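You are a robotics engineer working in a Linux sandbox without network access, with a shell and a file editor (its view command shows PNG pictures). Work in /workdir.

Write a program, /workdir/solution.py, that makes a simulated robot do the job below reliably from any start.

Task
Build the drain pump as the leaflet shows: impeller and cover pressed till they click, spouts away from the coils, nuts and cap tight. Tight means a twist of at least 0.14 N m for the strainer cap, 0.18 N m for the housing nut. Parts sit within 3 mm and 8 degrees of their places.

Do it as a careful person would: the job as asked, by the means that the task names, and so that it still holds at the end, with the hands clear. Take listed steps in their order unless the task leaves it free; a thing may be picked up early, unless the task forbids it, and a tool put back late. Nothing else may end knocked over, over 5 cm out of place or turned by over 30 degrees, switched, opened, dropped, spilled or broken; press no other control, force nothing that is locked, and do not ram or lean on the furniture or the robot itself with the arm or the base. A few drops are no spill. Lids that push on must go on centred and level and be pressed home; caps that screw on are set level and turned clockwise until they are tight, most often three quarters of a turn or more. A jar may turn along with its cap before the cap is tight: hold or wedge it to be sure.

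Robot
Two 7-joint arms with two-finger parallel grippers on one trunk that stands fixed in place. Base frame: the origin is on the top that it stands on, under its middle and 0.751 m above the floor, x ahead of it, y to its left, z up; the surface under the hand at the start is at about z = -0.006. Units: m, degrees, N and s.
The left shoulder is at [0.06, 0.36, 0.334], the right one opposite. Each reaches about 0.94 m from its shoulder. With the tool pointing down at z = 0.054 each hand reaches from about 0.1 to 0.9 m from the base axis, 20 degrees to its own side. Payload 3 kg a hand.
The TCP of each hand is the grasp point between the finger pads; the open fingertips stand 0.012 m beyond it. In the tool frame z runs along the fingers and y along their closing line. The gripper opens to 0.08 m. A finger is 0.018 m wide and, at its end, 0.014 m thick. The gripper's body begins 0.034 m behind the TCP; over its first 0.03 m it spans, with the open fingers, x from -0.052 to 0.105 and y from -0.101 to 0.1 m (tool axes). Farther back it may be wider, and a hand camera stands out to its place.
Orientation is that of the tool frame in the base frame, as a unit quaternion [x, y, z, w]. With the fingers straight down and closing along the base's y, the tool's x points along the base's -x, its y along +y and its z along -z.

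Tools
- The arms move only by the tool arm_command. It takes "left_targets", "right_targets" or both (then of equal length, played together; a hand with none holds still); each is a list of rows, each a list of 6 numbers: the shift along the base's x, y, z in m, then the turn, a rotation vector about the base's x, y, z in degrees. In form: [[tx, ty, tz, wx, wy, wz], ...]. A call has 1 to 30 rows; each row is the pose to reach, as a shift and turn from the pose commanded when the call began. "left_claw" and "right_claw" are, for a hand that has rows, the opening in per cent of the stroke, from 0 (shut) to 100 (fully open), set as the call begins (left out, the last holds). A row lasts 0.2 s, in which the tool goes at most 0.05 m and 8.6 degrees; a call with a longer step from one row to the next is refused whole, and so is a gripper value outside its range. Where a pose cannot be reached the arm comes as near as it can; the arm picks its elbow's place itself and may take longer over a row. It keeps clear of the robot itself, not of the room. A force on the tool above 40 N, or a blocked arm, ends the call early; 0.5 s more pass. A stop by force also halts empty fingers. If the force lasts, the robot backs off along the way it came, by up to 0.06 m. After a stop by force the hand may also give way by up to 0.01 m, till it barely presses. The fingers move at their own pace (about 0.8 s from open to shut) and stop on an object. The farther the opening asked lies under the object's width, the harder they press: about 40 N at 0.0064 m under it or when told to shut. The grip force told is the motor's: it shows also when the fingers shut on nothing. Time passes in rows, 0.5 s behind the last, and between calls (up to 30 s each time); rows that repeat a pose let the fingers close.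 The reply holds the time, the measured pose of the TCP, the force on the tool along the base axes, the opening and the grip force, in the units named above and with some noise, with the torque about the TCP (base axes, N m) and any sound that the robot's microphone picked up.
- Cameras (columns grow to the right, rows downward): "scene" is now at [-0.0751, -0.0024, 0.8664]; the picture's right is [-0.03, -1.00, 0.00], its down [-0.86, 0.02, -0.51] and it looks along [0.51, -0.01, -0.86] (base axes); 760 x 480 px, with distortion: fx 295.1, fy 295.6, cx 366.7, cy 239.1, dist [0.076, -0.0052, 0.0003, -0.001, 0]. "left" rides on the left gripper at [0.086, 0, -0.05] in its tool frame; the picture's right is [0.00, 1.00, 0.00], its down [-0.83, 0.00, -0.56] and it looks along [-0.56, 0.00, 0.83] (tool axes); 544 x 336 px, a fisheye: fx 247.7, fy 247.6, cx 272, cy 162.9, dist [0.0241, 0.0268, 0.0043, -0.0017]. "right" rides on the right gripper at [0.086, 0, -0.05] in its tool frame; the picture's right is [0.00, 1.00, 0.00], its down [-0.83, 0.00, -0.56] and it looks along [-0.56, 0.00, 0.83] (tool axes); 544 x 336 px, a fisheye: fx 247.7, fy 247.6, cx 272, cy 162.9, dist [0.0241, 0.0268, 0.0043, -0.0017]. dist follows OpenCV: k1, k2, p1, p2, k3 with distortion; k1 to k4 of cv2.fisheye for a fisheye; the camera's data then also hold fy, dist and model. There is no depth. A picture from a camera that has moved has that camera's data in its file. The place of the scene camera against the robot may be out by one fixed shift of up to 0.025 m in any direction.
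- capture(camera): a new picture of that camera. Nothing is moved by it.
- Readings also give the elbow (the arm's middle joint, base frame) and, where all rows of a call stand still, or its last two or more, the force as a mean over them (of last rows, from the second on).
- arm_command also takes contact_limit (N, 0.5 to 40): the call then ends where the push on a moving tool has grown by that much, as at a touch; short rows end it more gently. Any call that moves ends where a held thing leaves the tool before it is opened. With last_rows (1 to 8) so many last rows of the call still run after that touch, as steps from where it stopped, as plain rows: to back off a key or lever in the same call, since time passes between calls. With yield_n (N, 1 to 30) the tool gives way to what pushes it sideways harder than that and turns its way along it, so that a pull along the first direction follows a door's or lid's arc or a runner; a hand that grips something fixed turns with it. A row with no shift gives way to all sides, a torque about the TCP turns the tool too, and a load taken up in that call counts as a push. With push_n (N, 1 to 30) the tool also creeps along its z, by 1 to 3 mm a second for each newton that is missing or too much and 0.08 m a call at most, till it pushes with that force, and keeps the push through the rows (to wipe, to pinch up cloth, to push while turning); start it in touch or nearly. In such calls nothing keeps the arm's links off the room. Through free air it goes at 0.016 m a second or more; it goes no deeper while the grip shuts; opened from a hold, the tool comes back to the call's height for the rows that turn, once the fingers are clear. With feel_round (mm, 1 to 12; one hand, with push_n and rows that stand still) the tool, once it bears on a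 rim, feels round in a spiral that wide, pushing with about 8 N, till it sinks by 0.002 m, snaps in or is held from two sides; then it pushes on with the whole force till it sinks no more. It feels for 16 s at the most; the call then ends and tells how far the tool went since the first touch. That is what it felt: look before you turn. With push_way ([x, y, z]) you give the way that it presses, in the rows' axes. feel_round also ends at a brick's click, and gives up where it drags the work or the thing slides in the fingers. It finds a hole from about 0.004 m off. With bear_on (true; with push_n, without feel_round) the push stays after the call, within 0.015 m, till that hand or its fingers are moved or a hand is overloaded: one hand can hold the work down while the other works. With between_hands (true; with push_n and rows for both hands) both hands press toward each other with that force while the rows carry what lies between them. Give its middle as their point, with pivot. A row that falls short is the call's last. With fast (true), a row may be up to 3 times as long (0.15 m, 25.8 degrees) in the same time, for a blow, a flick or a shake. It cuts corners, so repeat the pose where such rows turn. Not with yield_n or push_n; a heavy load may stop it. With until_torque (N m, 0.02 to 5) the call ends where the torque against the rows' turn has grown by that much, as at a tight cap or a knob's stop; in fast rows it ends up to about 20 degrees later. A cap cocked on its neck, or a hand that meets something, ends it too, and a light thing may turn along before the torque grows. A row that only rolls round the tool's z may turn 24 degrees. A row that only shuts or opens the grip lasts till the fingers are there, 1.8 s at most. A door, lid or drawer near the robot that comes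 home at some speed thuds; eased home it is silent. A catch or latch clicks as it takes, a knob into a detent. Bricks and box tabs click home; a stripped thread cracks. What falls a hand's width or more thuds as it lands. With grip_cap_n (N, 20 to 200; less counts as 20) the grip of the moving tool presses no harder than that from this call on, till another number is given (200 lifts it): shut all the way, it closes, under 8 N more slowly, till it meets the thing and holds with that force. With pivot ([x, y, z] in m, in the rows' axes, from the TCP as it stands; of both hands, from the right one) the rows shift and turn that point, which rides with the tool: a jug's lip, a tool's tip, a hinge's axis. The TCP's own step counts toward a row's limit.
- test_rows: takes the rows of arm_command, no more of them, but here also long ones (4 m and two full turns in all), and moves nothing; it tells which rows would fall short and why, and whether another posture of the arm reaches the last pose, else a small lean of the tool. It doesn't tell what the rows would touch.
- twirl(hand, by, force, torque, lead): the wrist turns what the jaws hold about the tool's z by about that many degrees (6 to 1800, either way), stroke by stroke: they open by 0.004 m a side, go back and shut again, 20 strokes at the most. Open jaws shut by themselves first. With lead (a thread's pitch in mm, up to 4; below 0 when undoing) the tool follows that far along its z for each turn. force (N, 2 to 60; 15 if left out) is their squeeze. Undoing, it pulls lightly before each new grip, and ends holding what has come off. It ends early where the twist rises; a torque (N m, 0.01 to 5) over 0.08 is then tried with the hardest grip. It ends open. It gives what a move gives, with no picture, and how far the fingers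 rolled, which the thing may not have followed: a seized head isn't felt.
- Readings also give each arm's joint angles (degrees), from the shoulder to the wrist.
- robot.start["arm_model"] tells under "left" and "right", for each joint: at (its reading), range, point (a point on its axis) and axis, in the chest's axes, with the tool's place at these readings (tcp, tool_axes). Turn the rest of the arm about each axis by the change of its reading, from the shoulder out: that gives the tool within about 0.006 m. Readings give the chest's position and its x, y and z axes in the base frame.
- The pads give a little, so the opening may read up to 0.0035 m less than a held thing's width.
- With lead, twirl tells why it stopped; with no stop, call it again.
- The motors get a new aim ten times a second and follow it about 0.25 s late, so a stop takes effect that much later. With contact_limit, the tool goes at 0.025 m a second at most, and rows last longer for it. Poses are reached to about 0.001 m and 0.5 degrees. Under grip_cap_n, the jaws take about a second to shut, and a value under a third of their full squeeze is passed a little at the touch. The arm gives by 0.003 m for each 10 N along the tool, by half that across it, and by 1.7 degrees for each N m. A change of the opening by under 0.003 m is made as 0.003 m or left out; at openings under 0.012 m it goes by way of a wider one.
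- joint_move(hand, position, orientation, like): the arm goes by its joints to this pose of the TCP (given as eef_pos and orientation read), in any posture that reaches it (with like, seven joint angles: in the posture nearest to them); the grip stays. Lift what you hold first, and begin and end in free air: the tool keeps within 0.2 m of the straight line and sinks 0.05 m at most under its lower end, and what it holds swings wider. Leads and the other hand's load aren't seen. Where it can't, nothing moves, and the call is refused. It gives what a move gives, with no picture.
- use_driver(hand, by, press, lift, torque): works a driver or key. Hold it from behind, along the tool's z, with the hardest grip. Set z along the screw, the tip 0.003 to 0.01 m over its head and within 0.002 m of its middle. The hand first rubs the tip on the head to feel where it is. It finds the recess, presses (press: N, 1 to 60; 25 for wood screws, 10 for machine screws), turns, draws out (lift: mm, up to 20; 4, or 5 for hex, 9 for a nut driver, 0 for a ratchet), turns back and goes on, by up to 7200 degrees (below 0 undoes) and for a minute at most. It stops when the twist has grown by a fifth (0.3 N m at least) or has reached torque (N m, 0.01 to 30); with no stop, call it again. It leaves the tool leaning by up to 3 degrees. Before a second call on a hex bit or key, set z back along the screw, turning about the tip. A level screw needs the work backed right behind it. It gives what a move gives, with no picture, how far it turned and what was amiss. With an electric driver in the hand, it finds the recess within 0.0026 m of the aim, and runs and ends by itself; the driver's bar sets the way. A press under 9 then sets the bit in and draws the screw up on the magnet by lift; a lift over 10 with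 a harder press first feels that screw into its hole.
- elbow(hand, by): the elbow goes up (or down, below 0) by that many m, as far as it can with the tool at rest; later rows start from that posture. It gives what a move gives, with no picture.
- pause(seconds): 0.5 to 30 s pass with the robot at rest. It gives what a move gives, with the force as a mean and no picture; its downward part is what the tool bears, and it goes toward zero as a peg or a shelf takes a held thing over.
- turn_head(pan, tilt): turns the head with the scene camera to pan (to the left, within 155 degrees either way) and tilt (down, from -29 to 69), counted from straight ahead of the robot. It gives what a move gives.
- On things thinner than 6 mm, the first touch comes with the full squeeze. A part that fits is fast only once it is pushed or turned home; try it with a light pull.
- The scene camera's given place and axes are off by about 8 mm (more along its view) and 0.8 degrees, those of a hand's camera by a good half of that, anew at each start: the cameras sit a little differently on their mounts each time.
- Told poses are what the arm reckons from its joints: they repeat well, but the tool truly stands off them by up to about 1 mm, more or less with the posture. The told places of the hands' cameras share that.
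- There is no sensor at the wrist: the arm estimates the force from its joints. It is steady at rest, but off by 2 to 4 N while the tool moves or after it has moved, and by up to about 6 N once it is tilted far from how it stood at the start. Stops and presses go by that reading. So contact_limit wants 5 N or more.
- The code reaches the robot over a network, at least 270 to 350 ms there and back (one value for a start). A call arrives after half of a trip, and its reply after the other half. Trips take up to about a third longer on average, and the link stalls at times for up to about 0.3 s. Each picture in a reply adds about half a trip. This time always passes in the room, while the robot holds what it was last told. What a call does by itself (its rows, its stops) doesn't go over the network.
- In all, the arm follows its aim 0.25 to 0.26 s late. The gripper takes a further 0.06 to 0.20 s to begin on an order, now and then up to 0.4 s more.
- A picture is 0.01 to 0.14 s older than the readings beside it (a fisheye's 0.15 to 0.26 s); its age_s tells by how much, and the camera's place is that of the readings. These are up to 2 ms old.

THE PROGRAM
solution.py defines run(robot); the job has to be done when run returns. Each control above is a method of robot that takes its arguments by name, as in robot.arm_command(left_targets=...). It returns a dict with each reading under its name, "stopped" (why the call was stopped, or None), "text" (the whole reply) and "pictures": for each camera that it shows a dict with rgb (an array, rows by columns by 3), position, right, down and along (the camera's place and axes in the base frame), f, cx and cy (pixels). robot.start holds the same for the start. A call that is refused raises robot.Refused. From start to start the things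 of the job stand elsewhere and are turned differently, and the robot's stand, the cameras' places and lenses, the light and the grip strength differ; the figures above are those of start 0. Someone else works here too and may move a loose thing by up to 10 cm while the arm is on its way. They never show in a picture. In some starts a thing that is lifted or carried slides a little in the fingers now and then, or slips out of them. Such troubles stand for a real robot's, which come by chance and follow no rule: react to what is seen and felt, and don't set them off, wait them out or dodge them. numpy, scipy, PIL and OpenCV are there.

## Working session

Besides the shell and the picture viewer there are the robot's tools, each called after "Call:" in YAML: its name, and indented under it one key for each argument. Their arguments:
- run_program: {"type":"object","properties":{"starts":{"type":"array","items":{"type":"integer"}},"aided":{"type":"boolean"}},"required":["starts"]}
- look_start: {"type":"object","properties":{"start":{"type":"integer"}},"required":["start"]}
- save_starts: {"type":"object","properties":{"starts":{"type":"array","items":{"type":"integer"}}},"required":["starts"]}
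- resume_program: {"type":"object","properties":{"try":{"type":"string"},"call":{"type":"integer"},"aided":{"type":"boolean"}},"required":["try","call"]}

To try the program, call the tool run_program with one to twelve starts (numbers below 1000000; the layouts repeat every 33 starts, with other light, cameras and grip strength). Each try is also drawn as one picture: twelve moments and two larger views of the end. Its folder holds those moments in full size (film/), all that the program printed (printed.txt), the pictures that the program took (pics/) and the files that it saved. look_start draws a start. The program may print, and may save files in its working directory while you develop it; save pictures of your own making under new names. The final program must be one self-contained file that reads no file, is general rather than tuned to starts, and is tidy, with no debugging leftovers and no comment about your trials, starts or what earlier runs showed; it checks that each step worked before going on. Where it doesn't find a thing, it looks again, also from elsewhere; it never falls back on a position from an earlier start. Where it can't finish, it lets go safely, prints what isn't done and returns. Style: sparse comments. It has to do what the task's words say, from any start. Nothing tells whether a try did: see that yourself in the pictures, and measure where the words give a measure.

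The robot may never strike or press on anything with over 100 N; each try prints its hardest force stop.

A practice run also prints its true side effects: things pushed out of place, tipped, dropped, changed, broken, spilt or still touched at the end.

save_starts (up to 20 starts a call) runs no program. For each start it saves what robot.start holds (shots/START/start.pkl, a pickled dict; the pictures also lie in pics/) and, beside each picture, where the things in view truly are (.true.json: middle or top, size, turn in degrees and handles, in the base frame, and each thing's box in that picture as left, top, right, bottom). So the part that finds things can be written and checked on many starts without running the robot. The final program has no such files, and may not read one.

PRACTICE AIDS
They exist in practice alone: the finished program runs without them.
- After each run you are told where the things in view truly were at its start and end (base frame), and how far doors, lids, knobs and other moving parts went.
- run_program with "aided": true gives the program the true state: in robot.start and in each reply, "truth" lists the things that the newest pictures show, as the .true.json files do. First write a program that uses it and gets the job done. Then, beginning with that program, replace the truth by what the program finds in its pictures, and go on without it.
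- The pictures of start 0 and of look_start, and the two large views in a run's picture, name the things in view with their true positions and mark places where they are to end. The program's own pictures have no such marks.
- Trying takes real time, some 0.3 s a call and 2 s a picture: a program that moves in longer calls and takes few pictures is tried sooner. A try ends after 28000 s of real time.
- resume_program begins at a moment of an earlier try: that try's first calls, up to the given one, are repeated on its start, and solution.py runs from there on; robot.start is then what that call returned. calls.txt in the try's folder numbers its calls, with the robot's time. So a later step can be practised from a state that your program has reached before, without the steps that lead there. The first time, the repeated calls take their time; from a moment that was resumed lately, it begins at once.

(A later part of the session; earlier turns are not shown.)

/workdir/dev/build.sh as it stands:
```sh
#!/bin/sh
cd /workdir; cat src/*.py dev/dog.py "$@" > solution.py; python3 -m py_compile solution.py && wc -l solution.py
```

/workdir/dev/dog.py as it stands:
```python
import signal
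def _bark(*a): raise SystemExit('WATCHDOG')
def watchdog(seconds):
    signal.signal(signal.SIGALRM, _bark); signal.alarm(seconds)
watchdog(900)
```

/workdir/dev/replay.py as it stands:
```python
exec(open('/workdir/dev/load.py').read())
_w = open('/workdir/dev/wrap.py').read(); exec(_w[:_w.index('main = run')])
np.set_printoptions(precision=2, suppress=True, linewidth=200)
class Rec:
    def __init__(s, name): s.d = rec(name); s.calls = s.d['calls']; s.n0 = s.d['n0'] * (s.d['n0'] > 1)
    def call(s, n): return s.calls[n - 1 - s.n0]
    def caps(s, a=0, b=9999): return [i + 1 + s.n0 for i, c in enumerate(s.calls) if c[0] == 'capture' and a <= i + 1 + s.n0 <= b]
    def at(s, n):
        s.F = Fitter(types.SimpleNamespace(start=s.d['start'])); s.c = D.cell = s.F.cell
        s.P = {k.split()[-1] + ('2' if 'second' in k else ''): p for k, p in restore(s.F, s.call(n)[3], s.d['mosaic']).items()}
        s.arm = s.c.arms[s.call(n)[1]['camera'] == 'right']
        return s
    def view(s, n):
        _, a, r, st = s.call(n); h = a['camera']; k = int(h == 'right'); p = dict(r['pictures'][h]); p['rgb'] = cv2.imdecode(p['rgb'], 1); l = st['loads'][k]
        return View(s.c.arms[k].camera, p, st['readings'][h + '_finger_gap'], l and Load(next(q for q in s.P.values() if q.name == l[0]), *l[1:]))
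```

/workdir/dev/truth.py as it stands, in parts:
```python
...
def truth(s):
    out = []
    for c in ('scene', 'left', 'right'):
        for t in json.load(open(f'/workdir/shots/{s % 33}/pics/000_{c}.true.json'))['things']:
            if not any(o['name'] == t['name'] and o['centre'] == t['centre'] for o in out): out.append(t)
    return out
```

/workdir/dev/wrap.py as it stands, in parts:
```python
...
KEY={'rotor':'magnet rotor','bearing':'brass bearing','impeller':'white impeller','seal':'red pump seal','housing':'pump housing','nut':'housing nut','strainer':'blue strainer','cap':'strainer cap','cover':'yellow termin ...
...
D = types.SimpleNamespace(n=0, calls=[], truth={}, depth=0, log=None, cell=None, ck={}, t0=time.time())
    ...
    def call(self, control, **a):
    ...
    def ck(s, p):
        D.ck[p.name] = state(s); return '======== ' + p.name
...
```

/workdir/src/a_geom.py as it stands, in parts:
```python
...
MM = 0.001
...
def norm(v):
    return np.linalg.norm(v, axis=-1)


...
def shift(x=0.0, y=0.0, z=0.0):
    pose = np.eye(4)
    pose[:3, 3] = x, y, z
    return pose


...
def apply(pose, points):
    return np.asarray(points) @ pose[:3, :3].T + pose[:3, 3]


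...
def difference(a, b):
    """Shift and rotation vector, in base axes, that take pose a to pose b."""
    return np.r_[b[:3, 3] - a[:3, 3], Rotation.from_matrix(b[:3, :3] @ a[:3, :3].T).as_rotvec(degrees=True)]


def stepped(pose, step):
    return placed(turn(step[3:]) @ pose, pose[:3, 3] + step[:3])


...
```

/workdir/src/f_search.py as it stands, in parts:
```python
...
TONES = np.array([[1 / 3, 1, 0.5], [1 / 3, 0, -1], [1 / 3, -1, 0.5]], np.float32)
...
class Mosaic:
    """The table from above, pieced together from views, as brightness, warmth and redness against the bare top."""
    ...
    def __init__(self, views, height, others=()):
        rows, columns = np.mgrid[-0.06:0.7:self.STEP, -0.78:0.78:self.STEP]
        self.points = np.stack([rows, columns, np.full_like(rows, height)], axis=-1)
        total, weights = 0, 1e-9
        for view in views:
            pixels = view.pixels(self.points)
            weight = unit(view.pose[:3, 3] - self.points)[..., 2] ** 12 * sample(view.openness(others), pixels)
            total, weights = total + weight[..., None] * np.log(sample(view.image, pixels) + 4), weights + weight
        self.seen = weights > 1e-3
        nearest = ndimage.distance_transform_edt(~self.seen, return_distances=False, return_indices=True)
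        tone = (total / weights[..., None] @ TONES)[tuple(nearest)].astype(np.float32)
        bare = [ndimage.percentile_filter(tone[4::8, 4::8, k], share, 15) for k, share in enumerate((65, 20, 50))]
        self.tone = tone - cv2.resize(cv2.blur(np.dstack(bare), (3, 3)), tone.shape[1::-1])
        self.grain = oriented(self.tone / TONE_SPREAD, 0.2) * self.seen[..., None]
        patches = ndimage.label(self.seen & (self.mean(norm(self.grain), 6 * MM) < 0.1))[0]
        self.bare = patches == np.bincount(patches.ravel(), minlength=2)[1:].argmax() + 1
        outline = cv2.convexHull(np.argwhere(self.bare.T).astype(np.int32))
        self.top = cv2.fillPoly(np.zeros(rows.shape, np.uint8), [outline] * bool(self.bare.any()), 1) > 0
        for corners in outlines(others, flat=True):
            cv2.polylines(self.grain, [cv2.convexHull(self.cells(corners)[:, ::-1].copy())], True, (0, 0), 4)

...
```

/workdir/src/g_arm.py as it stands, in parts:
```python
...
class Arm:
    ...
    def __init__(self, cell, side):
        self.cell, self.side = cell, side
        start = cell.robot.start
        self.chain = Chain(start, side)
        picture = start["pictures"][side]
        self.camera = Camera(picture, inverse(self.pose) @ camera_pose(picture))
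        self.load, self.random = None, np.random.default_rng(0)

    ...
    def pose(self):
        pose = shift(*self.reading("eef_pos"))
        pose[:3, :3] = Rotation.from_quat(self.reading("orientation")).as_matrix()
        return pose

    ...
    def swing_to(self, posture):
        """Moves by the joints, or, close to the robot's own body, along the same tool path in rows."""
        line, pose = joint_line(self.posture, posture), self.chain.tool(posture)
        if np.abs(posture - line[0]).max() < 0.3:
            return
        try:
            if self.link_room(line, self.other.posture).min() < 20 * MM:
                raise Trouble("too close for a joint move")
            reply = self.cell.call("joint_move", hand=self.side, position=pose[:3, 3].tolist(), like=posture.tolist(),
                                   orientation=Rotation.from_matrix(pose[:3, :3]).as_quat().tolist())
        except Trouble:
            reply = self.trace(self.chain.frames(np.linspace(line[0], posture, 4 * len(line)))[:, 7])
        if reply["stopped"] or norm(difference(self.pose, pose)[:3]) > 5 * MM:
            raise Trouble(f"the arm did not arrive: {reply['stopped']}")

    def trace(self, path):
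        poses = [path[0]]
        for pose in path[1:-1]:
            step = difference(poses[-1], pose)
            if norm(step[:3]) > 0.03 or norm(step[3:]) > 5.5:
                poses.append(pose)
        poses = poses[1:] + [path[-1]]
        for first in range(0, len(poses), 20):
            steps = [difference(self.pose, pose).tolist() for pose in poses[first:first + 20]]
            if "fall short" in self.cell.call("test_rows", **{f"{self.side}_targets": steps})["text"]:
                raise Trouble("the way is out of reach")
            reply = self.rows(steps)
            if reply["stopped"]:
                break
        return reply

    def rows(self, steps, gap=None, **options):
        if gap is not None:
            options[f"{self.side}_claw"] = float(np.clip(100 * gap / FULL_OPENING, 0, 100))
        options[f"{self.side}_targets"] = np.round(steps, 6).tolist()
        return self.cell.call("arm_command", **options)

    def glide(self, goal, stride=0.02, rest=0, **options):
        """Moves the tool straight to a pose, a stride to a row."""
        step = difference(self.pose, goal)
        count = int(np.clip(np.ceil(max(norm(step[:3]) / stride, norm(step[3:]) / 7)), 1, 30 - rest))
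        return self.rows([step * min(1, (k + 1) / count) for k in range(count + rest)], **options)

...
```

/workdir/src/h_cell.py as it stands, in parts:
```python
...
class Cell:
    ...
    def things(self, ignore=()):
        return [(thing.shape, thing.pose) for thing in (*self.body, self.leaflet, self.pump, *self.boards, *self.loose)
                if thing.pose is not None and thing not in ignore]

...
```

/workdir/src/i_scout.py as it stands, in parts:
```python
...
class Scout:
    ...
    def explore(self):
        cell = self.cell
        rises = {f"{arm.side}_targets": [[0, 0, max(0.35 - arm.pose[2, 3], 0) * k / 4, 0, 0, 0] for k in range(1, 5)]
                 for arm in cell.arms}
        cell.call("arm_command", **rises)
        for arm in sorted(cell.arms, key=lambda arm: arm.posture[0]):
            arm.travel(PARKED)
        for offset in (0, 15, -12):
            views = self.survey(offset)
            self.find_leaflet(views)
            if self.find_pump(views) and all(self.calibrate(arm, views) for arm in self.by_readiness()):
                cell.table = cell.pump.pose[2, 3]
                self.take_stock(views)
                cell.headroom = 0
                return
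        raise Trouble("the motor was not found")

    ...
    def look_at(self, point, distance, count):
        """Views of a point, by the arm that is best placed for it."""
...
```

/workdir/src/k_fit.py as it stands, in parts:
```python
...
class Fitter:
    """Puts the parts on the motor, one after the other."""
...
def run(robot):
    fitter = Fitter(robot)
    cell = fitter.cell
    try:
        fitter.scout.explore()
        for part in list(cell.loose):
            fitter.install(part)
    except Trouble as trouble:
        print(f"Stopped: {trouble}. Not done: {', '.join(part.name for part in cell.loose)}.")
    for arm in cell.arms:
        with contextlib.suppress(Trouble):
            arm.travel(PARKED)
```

View /workdir/v/a.png

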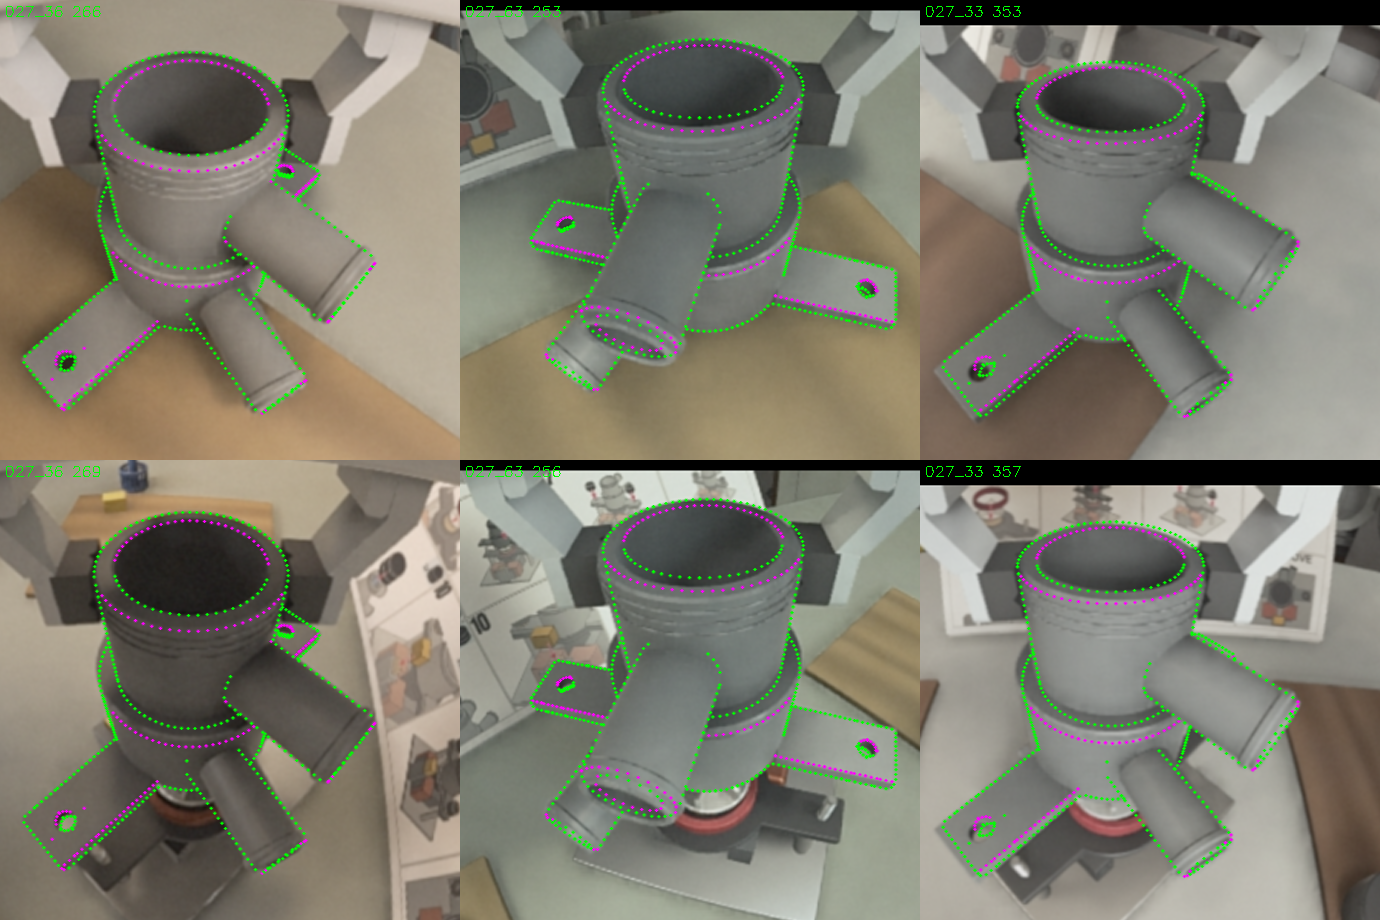

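```bash
cd /workdir && python3 - <<'E'
import re
p='src/g_arm.py'; s=open(p).read()
s=s.replace("self.load, self.random = None, np.random.default_rng(0)","self.aim, self.load, self.random = self.pose, None, np.random.default_rng(0)")
s=s.replace("""                                   orientation=Rotation.from_matrix(pose[:3, :3]).as_quat().tolist())
        except""","""                                   orientation=Rotation.from_matrix(pose[:3, :3]).as_quat().tolist())
            self.aim = self.pose if reply["stopped"] else pose
        except""")
s=s.replace("steps = [difference(self.pose, pose).tolist() for","steps = [difference(self.aim, pose).tolist() for")
s=s.replace("""        return self.cell.call("arm_command", **options)
""","""        reply = self.cell.call("arm_command", **options)
        self.aim = stepped(self.aim, np.array(steps[-1]))
        if reply["stopped"] or "push_n" in options or norm(difference(self.aim, self.pose)[:3]) > 8 * MM:
            self.aim = self.pose
        return reply
""")
s=s.replace("step = difference(self.pose, goal)","step = difference(self.aim, goal)")
open(p,'w').write(s)
p='src/i_scout.py'; s=open(p).read()
s=s.replace("""        rises = {f"{arm.side}_targets": [[0, 0, max(0.35 - arm.pose[2, 3], 0) * k / 4, 0, 0, 0] for k in range(1, 5)]
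                 for arm in cell.arms}
        cell.call("arm_command", **rises)
""","""        for arm in cell.arms:
            arm.glide(shift(z=max(0.35 - arm.pose[2, 3], 0)) @ arm.pose)
""")
open(p,'w').write(s)
p='src/f_search.py'; s=open(p).read()
s=s.replace("total, weights = 0, 1e-9","total, weights = np.zeros_like(self.points), np.full_like(rows, 1e-9)")
open(p,'w').write(s)
E
cat > /tmp/x2.py <<'E'
def main(robot):
    F = Fitter(robot); c = F.cell; F.scout.explore(); D.ck['sets'] = sets = []
    for p in c.loose:
        ts = D.truth[KEY[p.name.split()[-1]]]; t = ts[int('second' in p.name) % len(ts)]
        guess = p.pose
        if 'nut' in p.name: guess = min((q.pose for q in c.loose if 'nut' in q.name and q.pose is not None), key=lambda T: norm(T[:3, 3] - t['centre']), default=None)
        if guess is None or norm(apply(guess, p.shape.middle) - t['centre']) > .012:
            print('MISSED', p.name); guess = p.pose = shift(*(t['centre'] - p.shape.middle))
        n = D.n; F.scout.look_at(apply(guess, p.shape.middle), 0.15 + 0.6 * p.shape.reach, 5 if t['tilt'] > 45 else 3)
        sets.append((p.name, guess, t, n, D.n))
LIMIT = 1500
E
dev/build.sh dev/wrap.py /tmp/x2.py
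```

```text
1936 solution.py
```

Call:
run_program:
  starts: [35,37,38,41,42,46,51,52,55,60,65,47]
  aided: true

```text
start 35: the program ran to its end; ended at 319 s after 158 calls; force stops 0; side effects: none; picture: runs/029_start35/film.png
truly, at the start (base frame, m): pump motor middle [0.273, 0.124, 0.033], turned 9.0 degrees; magnet rotor middle [0.478, 0.427, 0.003], turned -90.0 degrees; brass bearing middle [0.447, 0.231, -0.001], turned -126.0 degrees; red pump seal middle [0.278, 0.456, 0.002], turned -69.0 degrees; pump housing middle [0.438, -0.268, 0.04], turned -173.0 degrees; blue strainer middle [0.359, 0.377, 0.026], turned 154.0 degrees; white impeller middle [0.293, 0.255, 0.01], turned -103.0 degrees; strainer cap middle [0.313, -0.082, 0.016], turned 120.0 degrees; housing nut middle [0.248, -0.151, 0.012], turned 9.0 degrees; housing nut middle [0.183, -0.264, 0.004], turned -105.0 degrees; yellow terminal cover middle [0.342, 0.456, 0.002], turned -149.0 degrees; pump leaflet middle [0.623, 0.11, 0.126], turned -87.0 degrees; rotor board middle [0.314, 0.341, 0.003], turned -89.0 degrees; housing board middle [0.348, -0.19, -0.003], turned -106.0 degrees
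truly, at the end (base frame, m): pump motor middle [0.273, 0.124, 0.033], turned 9.0 degrees; magnet rotor middle [0.478, 0.427, 0.003], turned -90.0 degrees; brass bearing middle [0.447, 0.231, -0.001], turned -126.0 degrees; red pump seal middle [0.284, 0.506, -0.002], turned -63.0 degrees; pump housing middle [0.438, -0.268, 0.04], turned -173.0 degrees; blue strainer middle [0.359, 0.377, 0.026], turned 154.0 degrees; white impeller middle [0.293, 0.255, 0.01], turned -103.0 degrees; strainer cap middle [0.313, -0.082, 0.016], turned 120.0 degrees; housing nut middle [0.248, -0.151, 0.012], turned 9.0 degrees; housing nut middle [0.183, -0.264, 0.004], turned -105.0 degrees; yellow terminal cover middle [0.342, 0.456, 0.002], turned -149.0 degrees; rotor board middle [0.314, 0.341, 0.003], turned -89.0 degrees; pump leaflet middle [0.623, 0.11, 0.126], turned -87.0 degrees

start 37: the program ran to its end; ended at 308 s after 153 calls; force stops 0; side effects: none; picture: runs/029_start37/film.png
truly, at the start (base frame, m): pump motor middle [0.273, 0.098, 0.037], turned -26.0 degrees; magnet rotor middle [0.447, 0.415, 0.038], turned 158.0 degrees; brass bearing middle [0.464, 0.264, 0.007], turned 104.0 degrees; red pump seal middle [0.326, 0.395, 0.01], turned 141.0 degrees; pump housing middle [0.402, -0.201, 0.044], turned -172.0 degrees; blue strainer middle [0.214, 0.402, 0.027], turned 19.0 degrees; white impeller middle [0.31, 0.282, 0.014], turned -84.0 degrees; strainer cap middle [0.252, -0.063, 0.02], turned 19.0 degrees; housing nut middle [0.228, -0.183, 0.016], turned 120.0 degrees; housing nut middle [0.169, -0.23, 0.008], turned -88.0 degrees; yellow terminal cover middle [0.388, 0.473, 0.006], turned 164.0 degrees; pump leaflet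 middle [0.631, 0.08, 0.13], turned -94.0 degrees; rotor board middle [0.344, 0.364, 0.007], turned -100.0 degrees; housing board middle [0.323, -0.141, 0.001], turned -109.0 degrees
truly, at the end (base frame, m): pump motor middle [0.273, 0.098, 0.037], turned -26.0 degrees; magnet rotor middle [0.447, 0.415, 0.038], turned 158.0 degrees; brass bearing middle [0.464, 0.264, 0.007], turned 104.0 degrees; red pump seal middle [0.326, 0.395, 0.01], turned 141.0 degrees; pump housing middle [0.402, -0.201, 0.044], turned -172.0 degrees; blue strainer middle [0.214, 0.402, 0.027], turned 19.0 degrees; white impeller middle [0.31, 0.282, 0.014], turned -84.0 degrees; strainer cap middle [0.252, -0.063, 0.02], turned 19.0 degrees; housing nut middle [0.228, -0.183, 0.016], turned 120.0 degrees; housing nut middle [0.169, -0.23, 0.008], turned -88.0 degrees; yellow terminal cover middle [0.388, 0.473, 0.006], turned 164.0 degrees; rotor board middle [0.344, 0.364, 0.007], turned -100.0 degrees

start 38: the program ran to its end; ended at 318 s after 159 calls; force stops 0; side effects: none; picture: runs/029_start38/film.png
truly, at the start (base frame, m): pump motor middle [0.349, -0.144, 0.035], turned -121.0 degrees; magnet rotor middle [0.132, 0.034, 0.005], turned -81.0 degrees; brass bearing middle [0.391, 0.234, 0.001], turned 114.0 degrees; red pump seal middle [0.297, 0.163, 0.008], turned -120.0 degrees; pump housing middle [0.379, -0.499, 0.042], turned -161.0 degrees; blue strainer middle [0.399, -0.011, 0.025], turned -59.0 degrees; white impeller middle [0.214, 0.236, 0.004], turned 108.0 degrees; strainer cap middle [0.453, -0.314, 0.014], turned -125.0 degrees; housing nut middle [0.278, -0.398, 0.014], turned 165.0 degrees; yellow terminal cover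 middle [0.329, 0.1, 0.012], turned 162.0 degrees; pump leaflet middle [0.606, -0.111, 0.128], turned -87.0 degrees; housing board middle [0.313, -0.397, -0.001], turned -88.0 degrees
truly, at the end (base frame, m): pump motor middle [0.349, -0.144, 0.035], turned -121.0 degrees; magnet rotor middle [0.132, 0.034, 0.005], turned -81.0 degrees; brass bearing middle [0.391, 0.234, 0.001], turned 114.0 degrees; red pump seal middle [0.297, 0.163, 0.008], turned -120.0 degrees; pump housing middle [0.379, -0.499, 0.042], turned -161.0 degrees; blue strainer middle [0.399, -0.011, 0.025], turned -59.0 degrees; white impeller middle [0.214, 0.236, 0.004], turned 108.0 degrees; strainer cap middle [0.453, -0.314, 0.014], turned -125.0 degrees; housing nut middle [0.278, -0.398, 0.014], turned 165.0 degrees; housing nut middle [0.169, -0.448, 0.006], turned -12.0 degrees; yellow terminal cover middle [0.329, 0.1, 0.012], turned 162.0 degrees; rotor board middle [0.292, 0.084, 0.005], turned -83.0 degrees; pump leaflet middle [0.606, -0.111, 0.128], turned -87.0 degrees

start 41: the program ran to its end; ended at 336 s after 163 calls; force stops 0; side effects: none; picture: runs/029_start41/film.png
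truly, at the start (base frame, m): pump motor middle [0.348, 0.045, 0.032], turned -68.0 degrees; magnet rotor middle [0.124, 0.217, 0.001], turned -93.0 degrees; brass bearing middle [0.268, 0.221, 0.006], turned 123.0 degrees; red pump seal middle [0.33, 0.368, 0.004], turned -127.0 degrees; pump housing middle [0.379, -0.276, 0.039], turned 168.0 degrees; blue strainer middle [0.379, 0.284, 0.025], turned 9.0 degrees; white impeller middle [0.423, 0.403, 0.005], turned -87.0 degrees; strainer cap middle [0.204, -0.138, 0.014], turned 110.0 degrees; housing nut middle [0.005, -0.188, 0.003], turned -101.0 degrees; housing nut middle [0.205, -0.242, 0.011], turned -54.0 degrees; yellow terminal cover middle [0.223, 0.317, 0.009], turned 166.0 degrees; pump leaflet middle [0.567, 0.148, 0.124], turned -96.0 degrees; rotor board middle [0.297, 0.299, 0.002], turned -94.0 degrees; housing board middle [0.305, -0.223, -0.004], turned -95.0 degrees
truly, at the end (base frame, m): pump motor middle [0.348, 0.045, 0.032], turned -68.0 degrees; magnet rotor middle [0.124, 0.217, 0.001], turned -93.0 degrees; brass bearing middle [0.268, 0.221, 0.006], turned 123.0 degrees; red pump seal middle [0.33, 0.368, 0.004], turned -127.0 degrees; pump housing middle [0.379, -0.276, 0.039], turned 168.0 degrees; blue strainer middle [0.379, 0.284, 0.025], turned 9.0 degrees; strainer cap middle [0.204, -0.138, 0.014], turned 110.0 degrees; housing nut middle [0.005, -0.188, 0.003], turned -101.0 degrees; housing nut middle [0.205, -0.242, 0.011], turned -54.0 degrees; yellow terminal cover middle [0.223, 0.317, 0.009], turned 166.0 degrees; rotor board middle [0.297, 0.299, 0.002], turned -94.0 degrees; pump leaflet middle [0.567, 0.148, 0.124], turned -96.0 degrees
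MISSED rotor

start 42: the program ran to its end; ended at 313 s after 167 calls; force stops 0; side effects: none; picture: runs/029_start42/film.png
truly, at the start (base frame, m): pump motor middle [0.252, 0.212, 0.03], turned 103.0 degrees; magnet rotor middle [0.383, 0.398, 0.031], turned -19.0 degrees; brass bearing middle [0.315, 0.434, 0.004], turned -45.0 degrees; red pump seal middle [0.311, 0.571, 0.003], turned 68.0 degrees; pump housing middle [0.435, -0.096, 0.037], turned -110.0 degrees; blue strainer middle [0.456, 0.516, 0.02], turned -114.0 degrees; white impeller middle [0.172, 0.535, -0.001], turned 30.0 degrees; strainer cap middle [0.418, 0.103, 0.005], turned -113.0 degrees; housing nut middle [0.153, 0.058, 0.003], turned -173.0 degrees; housing nut middle [0.285, -0.116, 0.009], turned 124.0 degrees; yellow terminal cover middle [0.267, 0.472, 0.007], turned 110.0 degrees; pump leaflet middle [0.585, 0.224, 0.123], turned -89.0 degrees; rotor board middle [0.32, 0.495, 0.0], turned -96.0 degrees; housing board middle [0.304, -0.042, -0.006], turned -73.0 degrees
truly, at the end (base frame, m): pump motor middle [0.252, 0.212, 0.03], turned 103.0 degrees; magnet rotor middle [0.383, 0.398, 0.031], turned -19.0 degrees; brass bearing middle [0.315, 0.434, 0.004], turned -45.0 degrees; red pump seal middle [0.311, 0.571, 0.003], turned 68.0 degrees; pump housing middle [0.435, -0.096, 0.037], turned -110.0 degrees; blue strainer middle [0.456, 0.516, 0.02], turned -114.0 degrees; white impeller middle [0.172, 0.535, -0.001], turned 30.0 degrees; strainer cap middle [0.418, 0.103, 0.005], turned -113.0 degrees; housing nut middle [0.153, 0.058, 0.003], turned -173.0 degrees; housing nut middle [0.285, -0.116, 0.009], turned 124.0 degrees;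 yellow terminal cover middle [0.267, 0.472, 0.007], turned 110.0 degrees; rotor board middle [0.32, 0.495, 0.0], turned -96.0 degrees; pump leaflet middle [0.585, 0.224, 0.123], turned -89.0 degrees

start 46: the program ran to its end; ended at 309 s after 163 calls; force stops 0; side effects: none; picture: runs/029_start46/film.png
truly, at the start (base frame, m): pump motor middle [0.313, -0.116, 0.035], turned 15.0 degrees; magnet rotor middle [0.446, 0.173, 0.036], turned -119.0 degrees; brass bearing middle [0.3, 0.311, 0.001], turned -50.0 degrees; red pump seal middle [0.338, 0.221, 0.008], turned 42.0 degrees; pump housing middle [0.455, -0.398, 0.042], turned 152.0 degrees; blue strainer middle [0.467, 0.083, 0.024], turned -122.0 degrees; white impeller middle [0.261, 0.106, 0.012], turned 158.0 degrees; strainer cap middle [0.319, -0.256, 0.018], turned 33.0 degrees; housing nut middle [0.314, -0.398, 0.014], turned 159.0 degrees; housing nut middle [0.221, -0.365, 0.008], turned -75.0 degrees; yellow terminal cover middle [0.223, 0.287, 0.008], turned 84.0 degrees; pump leaflet middle [0.627, 0.052, 0.128], turned -86.0 degrees; housing board middle [0.364, -0.321, -0.001], turned -82.0 degrees; rotor board middle [0.343, 0.189, 0.005], turned -85.0 degrees
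truly, at the end (base frame, m): pump motor middle [0.313, -0.116, 0.035], turned 15.0 degrees; brass bearing middle [0.378, 0.332, 0.001], turned -52.0 degrees; red pump seal middle [0.338, 0.221, 0.008], turned 42.0 degrees; pump housing middle [0.455, -0.398, 0.042], turned 152.0 degrees; blue strainer middle [0.467, 0.083, 0.024], turned -122.0 degrees; white impeller middle [0.261, 0.106, 0.012], turned 158.0 degrees; strainer cap middle [0.319, -0.256, 0.018], turned 33.0 degrees; housing nut middle [0.314, -0.398, 0.014], turned 159.0 degrees; housing nut middle [0.221, -0.365, 0.008], turned -75.0 degrees; yellow terminal cover middle [0.223, 0.287, 0.008], turned 84.0 degrees; rotor board middle [0.343, 0.189, 0.005], turned -85.0 degrees; pump leaflet middle [0.627, 0.052, 0.128], turned -86.0 degrees

start 51: the program ran to its end; ended at 305 s after 155 calls; force stops 0; side effects: none; picture: runs/029_start51/film.png
truly, at the start (base frame, m): pump motor middle [0.334, 0.117, 0.03], turned -53.0 degrees; magnet rotor middle [0.34, 0.287, 0.031], turned -109.0 degrees; brass bearing middle [0.442, 0.273, -0.004], turned 55.0 degrees; red pump seal middle [0.295, 0.346, 0.003], turned 8.0 degrees; pump housing middle [0.418, -0.09, 0.037], turned -68.0 degrees; blue strainer middle [0.286, 0.261, 0.023], turned 129.0 degrees; white impeller middle [0.393, 0.377, 0.007], turned 152.0 degrees; strainer cap middle [0.309, -0.152, 0.013], turned 95.0 degrees; housing nut middle [0.076, -0.187, 0.001], turned 7.0 degrees; housing nut middle [0.298, -0.247, 0.009], turned 123.0 degrees; yellow terminal cover middle [0.27, 0.449, -0.001], turned 13.0 degrees; pump leaflet middle [0.622, 0.087, 0.123], turned -89.0 degrees; rotor board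 middle [0.301, 0.33, 0.0], turned -89.0 degrees
truly, at the end (base frame, m): pump motor middle [0.334, 0.117, 0.03], turned -53.0 degrees; magnet rotor middle [0.34, 0.287, 0.031], turned -109.0 degrees; brass bearing middle [0.442, 0.273, -0.004], turned 55.0 degrees; red pump seal middle [0.295, 0.346, 0.003], turned 8.0 degrees; pump housing middle [0.418, -0.09, 0.037], turned -68.0 degrees; blue strainer middle [0.286, 0.261, 0.023], turned 129.0 degrees; white impeller middle [0.393, 0.377, 0.007], turned 152.0 degrees; strainer cap middle [0.309, -0.152, 0.013], turned 95.0 degrees; housing nut middle [0.076, -0.187, 0.001], turned 7.0 degrees; housing nut middle [0.298, -0.247, 0.009], turned 123.0 degrees; yellow terminal cover middle [0.27, 0.449, -0.001], turned 13.0 degrees; rotor board middle [0.301, 0.33, 0.0], turned -89.0 degrees

start 52: the program ran to its end; ended at 343 s after 172 calls; force stops 0; side effects: none; picture: runs/029_start52/film.png
truly, at the start (base frame, m): pump motor middle [0.264, 0.224, 0.036], turned 154.0 degrees; magnet rotor middle [0.343, 0.491, 0.037], turned 138.0 degrees; brass bearing middle [0.318, 0.419, 0.01], turned -173.0 degrees; red pump seal middle [0.282, 0.498, 0.008], turned -173.0 degrees; pump housing middle [0.42, -0.118, 0.043], turned -110.0 degrees; blue strainer middle [0.457, 0.4, 0.013], turned 94.0 degrees; white impeller middle [0.413, 0.56, 0.009], turned 171.0 degrees; strainer cap middle [0.227, 0.019, 0.018], turned -50.0 degrees; housing nut middle [0.157, -0.141, 0.009], turned 101.0 degrees; housing nut middle [0.236, -0.112, 0.015], turned -45.0 degrees; pump leaflet middle [0.594, 0.199, 0.128], turned -89.0 degrees; rotor board middle [0.282, 0.481, 0.006],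 turned -86.0 degrees; housing board middle [0.288, -0.052, 0.0], turned -83.0 degrees
truly, at the end (base frame, m): pump motor middle [0.264, 0.224, 0.036], turned 154.0 degrees; magnet rotor middle [0.343, 0.491, 0.037], turned 138.0 degrees; brass bearing middle [0.318, 0.419, 0.01], turned -173.0 degrees; red pump seal middle [0.282, 0.498, 0.008], turned -173.0 degrees; pump housing middle [0.42, -0.118, 0.043], turned -110.0 degrees; blue strainer middle [0.457, 0.4, 0.013], turned 94.0 degrees; white impeller middle [0.413, 0.56, 0.009], turned 171.0 degrees; strainer cap middle [0.227, 0.019, 0.018], turned -50.0 degrees; housing nut middle [0.157, -0.141, 0.009], turned 101.0 degrees; housing nut middle [0.236, -0.112, 0.015], turned -45.0 degrees; yellow terminal cover middle [0.197, 0.555, 0.013], turned 86.0 degrees; rotor board middle [0.282, 0.481, 0.006], turned -86.0 degrees
MISSED rotor
MISSED bearing
MISSED impeller
MISSED seal
MISSED first housing nut
MISSED terminal cover

start 55: the program ran to its end; ended at 346 s after 165 calls; force stops 0; side effects: none; picture: runs/029_start55/film.png
truly, at the start (base frame, m): pump motor middle [0.364, -0.205, 0.039], turned -178.0 degrees; magnet rotor middle [0.478, 0.09, 0.009], turned 95.0 degrees; brass bearing middle [0.347, 0.188, 0.005], turned -94.0 degrees; red pump seal middle [0.343, 0.087, 0.012], turned -25.0 degrees; pump housing middle [0.304, -0.595, 0.04], turned -175.0 degrees; blue strainer middle [0.408, 0.156, 0.032], turned -165.0 degrees; white impeller middle [0.464, 0.023, 0.012], turned 142.0 degrees; strainer cap middle [0.495, -0.314, 0.019], turned -170.0 degrees; housing nut middle [0.253, -0.506, 0.01], turned -13.0 degrees; housing nut middle [0.336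, -0.498, 0.018], turned -63.0 degrees; yellow terminal cover middle [0.226, 0.176, 0.008], turned 25.0 degrees; pump leaflet middle [0.66, -0.164, 0.132], turned -86.0 degrees; housing board middle [0.409, -0.439, 0.003], turned -82.0 degrees; rotor board middle [0.32, 0.06, 0.009], turned -85.0 degrees
truly, at the end (base frame, m): pump motor middle [0.364, -0.205, 0.039], turned -178.0 degrees; magnet rotor middle [0.478, 0.09, 0.009], turned 95.0 degrees; brass bearing middle [0.347, 0.188, 0.005], turned -94.0 degrees; red pump seal middle [0.343, 0.087, 0.012], turned -25.0 degrees; pump housing middle [0.304, -0.595, 0.04], turned -175.0 degrees; blue strainer middle [0.408, 0.156, 0.032], turned -165.0 degrees; white impeller middle [0.464, 0.023, 0.012], turned 142.0 degrees; housing nut middle [0.253, -0.506, 0.01], turned -13.0 degrees; housing nut middle [0.336, -0.498, 0.018], turned -63.0 degrees; yellow terminal cover middle [0.226, 0.176, 0.008], turned 25.0 degrees; rotor board middle [0.32, 0.06, 0.009], turned -85.0 degrees

start 60: the program ran to its end; ended at 295 s after 146 calls; force stops 0; side effects: none; picture: runs/029_start60/film.png
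truly, at the start (base frame, m): pump motor middle [0.253, -0.215, 0.039], turned 72.0 degrees; magnet rotor middle [0.341, 0.012, 0.04], turned -37.0 degrees; brass bearing middle [0.401, 0.137, 0.005], turned -56.0 degrees; red pump seal middle [0.208, 0.058, 0.011], turned -25.0 degrees; pump housing middle [0.358, -0.41, 0.046], turned -37.0 degrees; blue strainer middle [0.337, 0.139, 0.024], turned -106.0 degrees; white impeller middle [0.317, -0.068, 0.016], turned -107.0 degrees; strainer cap middle [0.214, -0.437, 0.021], turned -118.0 degrees; housing nut middle [0.215, -0.549, 0.018], turned 22.0 degrees; housing nut middle [0.136, -0.592, 0.011], turned 106.0 degrees; yellow terminal cover middle [0.25, 0.138, 0.008], turned -172.0 degrees; pump leaflet middle [0.581, -0.221, 0.131], turned -91.0 degrees
truly, at the end (base frame, m): pump motor middle [0.253, -0.215, 0.039], turned 72.0 degrees; magnet rotor middle [0.341, 0.012, 0.04], turned -37.0 degrees; brass bearing middle [0.401, 0.137, 0.005], turned -56.0 degrees; red pump seal middle [0.208, 0.058, 0.011], turned -25.0 degrees; pump housing middle [0.358, -0.41, 0.046], turned -37.0 degrees; blue strainer middle [0.337, 0.139, 0.024], turned -106.0 degrees; white impeller middle [0.317, -0.068, 0.016], turned -107.0 degrees; strainer cap middle [0.214, -0.437, 0.021], turned -118.0 degrees; housing nut middle [0.215, -0.549, 0.018], turned 22.0 degrees; housing nut middle [0.136, -0.592, 0.011], turned 106.0 degrees; yellow terminal cover middle [0.25, 0.138, 0.008], turned -172.0 degrees; rotor board middle [0.29, 0.02, 0.009], turned -90.0 degrees
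MISSED impeller

start 65: the program ran to its end; ended at 319 s after 171 calls; force stops 0; side effects: none; picture: runs/029_start65/film.png
truly, at the start (base frame, m): pump motor middle [0.267, 0.253, 0.035], turned 135.0 degrees; magnet rotor middle [0.443, 0.41, 0.036], turned 109.0 degrees; brass bearing middle [0.203, 0.614, 0.001], turned -160.0 degrees; red pump seal middle [0.35, 0.591, 0.005], turned -108.0 degrees; pump housing middle [0.323, 0.024, 0.042], turned -99.0 degrees; blue strainer middle [0.253, 0.411, 0.028], turned 34.0 degrees; white impeller middle [0.443, 0.496, 0.012], turned -27.0 degrees; strainer cap middle [0.168, 0.081, 0.014], turned -35.0 degrees; housing nut middle [0.133, -0.055, 0.007], turned -96.0 degrees; housing nut middle [0.19, 0.011, 0.014], turned 174.0 degrees; yellow terminal cover middle [0.275, 0.582, 0.012], turned -75.0 degrees; pump leaflet middle [0.606, 0.243, 0.127], turned -91.0 degrees; rotor board middle [0.335, 0.484, 0.005], turned -95.0 degrees; housing board middle [0.286, -0.029, -0.001], turned -99.0 degrees
truly, at the end (base frame, m): pump motor middle [0.267, 0.253, 0.035], turned 135.0 degrees; magnet rotor middle [0.443, 0.41, 0.036], turned 109.0 degrees; brass bearing middle [0.203, 0.614, 0.001], turned -160.0 degrees; red pump seal middle [0.35, 0.591, 0.005], turned -108.0 degrees; pump housing middle [0.323, 0.024, 0.042], turned -99.0 degrees; blue strainer middle [0.253, 0.411, 0.028], turned 34.0 degrees; white impeller middle [0.443, 0.496, 0.012], turned -27.0 degrees; strainer cap middle [0.168, 0.081, 0.014], turned -35.0 degrees; housing nut middle [0.133, -0.055, 0.007], turned -96.0 degrees; housing nut middle [0.19, 0.011, 0.014], turned 174.0 degrees; yellow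 terminal cover middle [0.275, 0.582, 0.012], turned -75.0 degrees; rotor board middle [0.335, 0.484, 0.005], turned -95.0 degrees; pump leaflet middle [0.606, 0.243, 0.127], turned -91.0 degrees

start 47: the program ran to its end; ended at 301 s after 149 calls; force stops 0; side effects: none; picture: runs/029_start47/film.png
truly, at the start (base frame, m): pump motor middle [0.308, -0.219, 0.035], turned 83.0 degrees; magnet rotor middle [0.47, -0.048, 0.005], turned 91.0 degrees; brass bearing middle [0.414, 0.178, 0.001], turned -161.0 degrees; red pump seal middle [0.302, 0.106, 0.008], turned 92.0 degrees; pump housing middle [0.501, -0.527, 0.042], turned 38.0 degrees; blue strainer middle [0.418, 0.036, 0.028], turned -123.0 degrees; white impeller middle [0.286, -0.044, 0.012], turned -36.0 degrees; strainer cap middle [0.487, -0.358, 0.016], turned 122.0 degrees; housing nut middle [0.259, -0.501, 0.006], turned 115.0 degrees; housing nut middle [0.199, -0.489, 0.006], turned 3.0 degrees; yellow terminal cover middle [0.207, 0.033, 0.012], turned -92.0 degrees; pump leaflet middle [0.642, -0.065, 0.128], turned -85.0 degrees; housing board middle [0.411, -0.476, -0.001], turned -68.0 degrees; rotor board middle [0.305, 0.025, 0.005], turned -89.0 degrees
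truly, at the end (base frame, m): pump motor middle [0.308, -0.219, 0.035], turned 83.0 degrees; magnet rotor middle [0.47, -0.048, 0.005], turned 91.0 degrees; brass bearing middle [0.414, 0.178, 0.001], turned -161.0 degrees; red pump seal middle [0.302, 0.106, 0.008], turned 92.0 degrees; pump housing middle [0.501, -0.527, 0.042], turned 38.0 degrees; blue strainer middle [0.418, 0.036, 0.028], turned -123.0 degrees; white impeller middle [0.286, -0.044, 0.012], turned -36.0 degrees; strainer cap middle [0.487, -0.358, 0.016], turned 122.0 degrees; housing nut middle [0.195, -0.542, 0.006], turned 118.0 degrees; housing nut middle [0.199, -0.489, 0.006], turned 3.0 degrees; yellow terminal cover middle [0.207, 0.033, 0.012], turned -92.0 degrees; rotor board middle [0.305, 0.025, 0.005], turned -89.0 degrees; pump leaflet middle [0.642, -0.065, 0.128], turned -85.0 degrees
```

```bash
cd /workdir && grep -h -E "calibrate|find_pump" runs/029_start{52,41,60}/log.txt | cut -c1-150; grep -A10 "explore ->" runs/029_start52/log.txt | cut -c1-100;  grep -A10 "explore ->" runs/029_start60/log.txt | grep impel; grep -A10 "explore ->" runs/029_start41/log.txt | grep rotor; cat > /tmp/p4.py <<'E'
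exec(open('/workdir/dev/replay.py').read())
R=Rec('029_52'); caps=R.caps(); R.at(caps[-1]); V=[R.view(n) for n in caps[:16]]
c=R.c; others=[t for t in c.things(c.loose+c.boards)]
m=Mosaic(V,c.table+.008,others)
im=np.clip(np.exp(m.tone@np.linalg.inv(TONES))*170,0,255).astype(np.uint8); im[~m.seen]//=3; im2=im.copy(); im2[m.bare,1]=255; im2[~m.top,0]=255
cv2.imwrite('/workdir/v/a.png',cv2.resize(np.vstack([im[::-1,::-1],im2[::-1,::-1]])[...,::-1],None,fx=1.5,fy=1.5))
E
python3 /tmp/p4.py && echo ok
```

```text
  42     62s    find_pump -> True pump err [-7.13  0.2  -1.71 -0.88] [3]
  56     94s    calibrate -> right True [ 4.88 -0.15  1.72 -0.27 -0.03  0.08] pump err [ 0.31  0.7   0.09 -0.43] [29]
  79    144s    calibrate -> left True [-1.22  2.27  0.84 -0.05 -0.73  0.07] pump err [ 0.31 -0.04  0.06 -0.46] [41]
  43     63s    find_pump -> True pump err [ 1.57  2.38  0.51 -0.08] [3]
  62    105s    calibrate -> right True [ 6.47 -0.83  2.03  0.24 -0.33 -0.19] pump err [ 0.03 -0.66 -0.79 -0.02] [44]
  84    154s    calibrate -> left True [-1.06  0.61  1.63  0.57 -0.07 -0.04] pump err [ 0.16 -0.72 -0.29 -0.02] [49]
  41     60s    find_pump -> True pump err [ 1.54  0.5  -8.07 -0.27] [8]
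  54     85s    calibrate -> right True [ 8.94  1.37 -9.9   0.46 -0.36  0.  ] pump err [-0.48 -0.69  0.68  0.07] [24]
  72    127s    calibrate -> left True [ 1.39 -7.08  3.88 -0.09  0.04 -0.16] pump err [ 0.3  -1.37 -0.77 -0.19] [50]
  79    144s  explore -> 
      rotor err [  79.94 -595.62    3.21] tilt 5.8/0 yaw -0.6/138.0
      bearing err [-162.55 -559.56  -12.02] tilt 10.1/0 yaw 0.3/-173.0
      impeller err [  32.19 -699.46   10.34] tilt 92.0/14 yaw -154.2/171.0
      seal err [  68.15 -615.69  -10.83] tilt 5.7/0 yaw -0.5/-173.0
      housing err [-0.75  0.71  1.39] tilt 0.2/0 yaw -109.6/-110.0
      first housing nut err [0.13 0.03 0.33] tilt 0.5/0 yaw -0.4/-45.0
      second housing nut err [-0.4  -0.06  0.13] tilt 5.6/0 yaw -0.2/-45.0
      strainer err [-0.26  0.23  2.45] tilt 89.2/91 yaw 89.7/94.0
      strainer cap err [0.32 0.67 1.18] tilt 2.4/0 yaw 0.4/-50.0
      terminal cover err [ -42.86 -696.5    -7.83] tilt 81.5/0 yaw -104.6/86.0 [333]
      impeller err [ -0.17  -0.06 -18.45] tilt 176.5/0 yaw -161.8/-107.0
      rotor err [27.89 -0.6  -4.71] tilt 103.9/90 yaw 154.8/-93.0
ok
```

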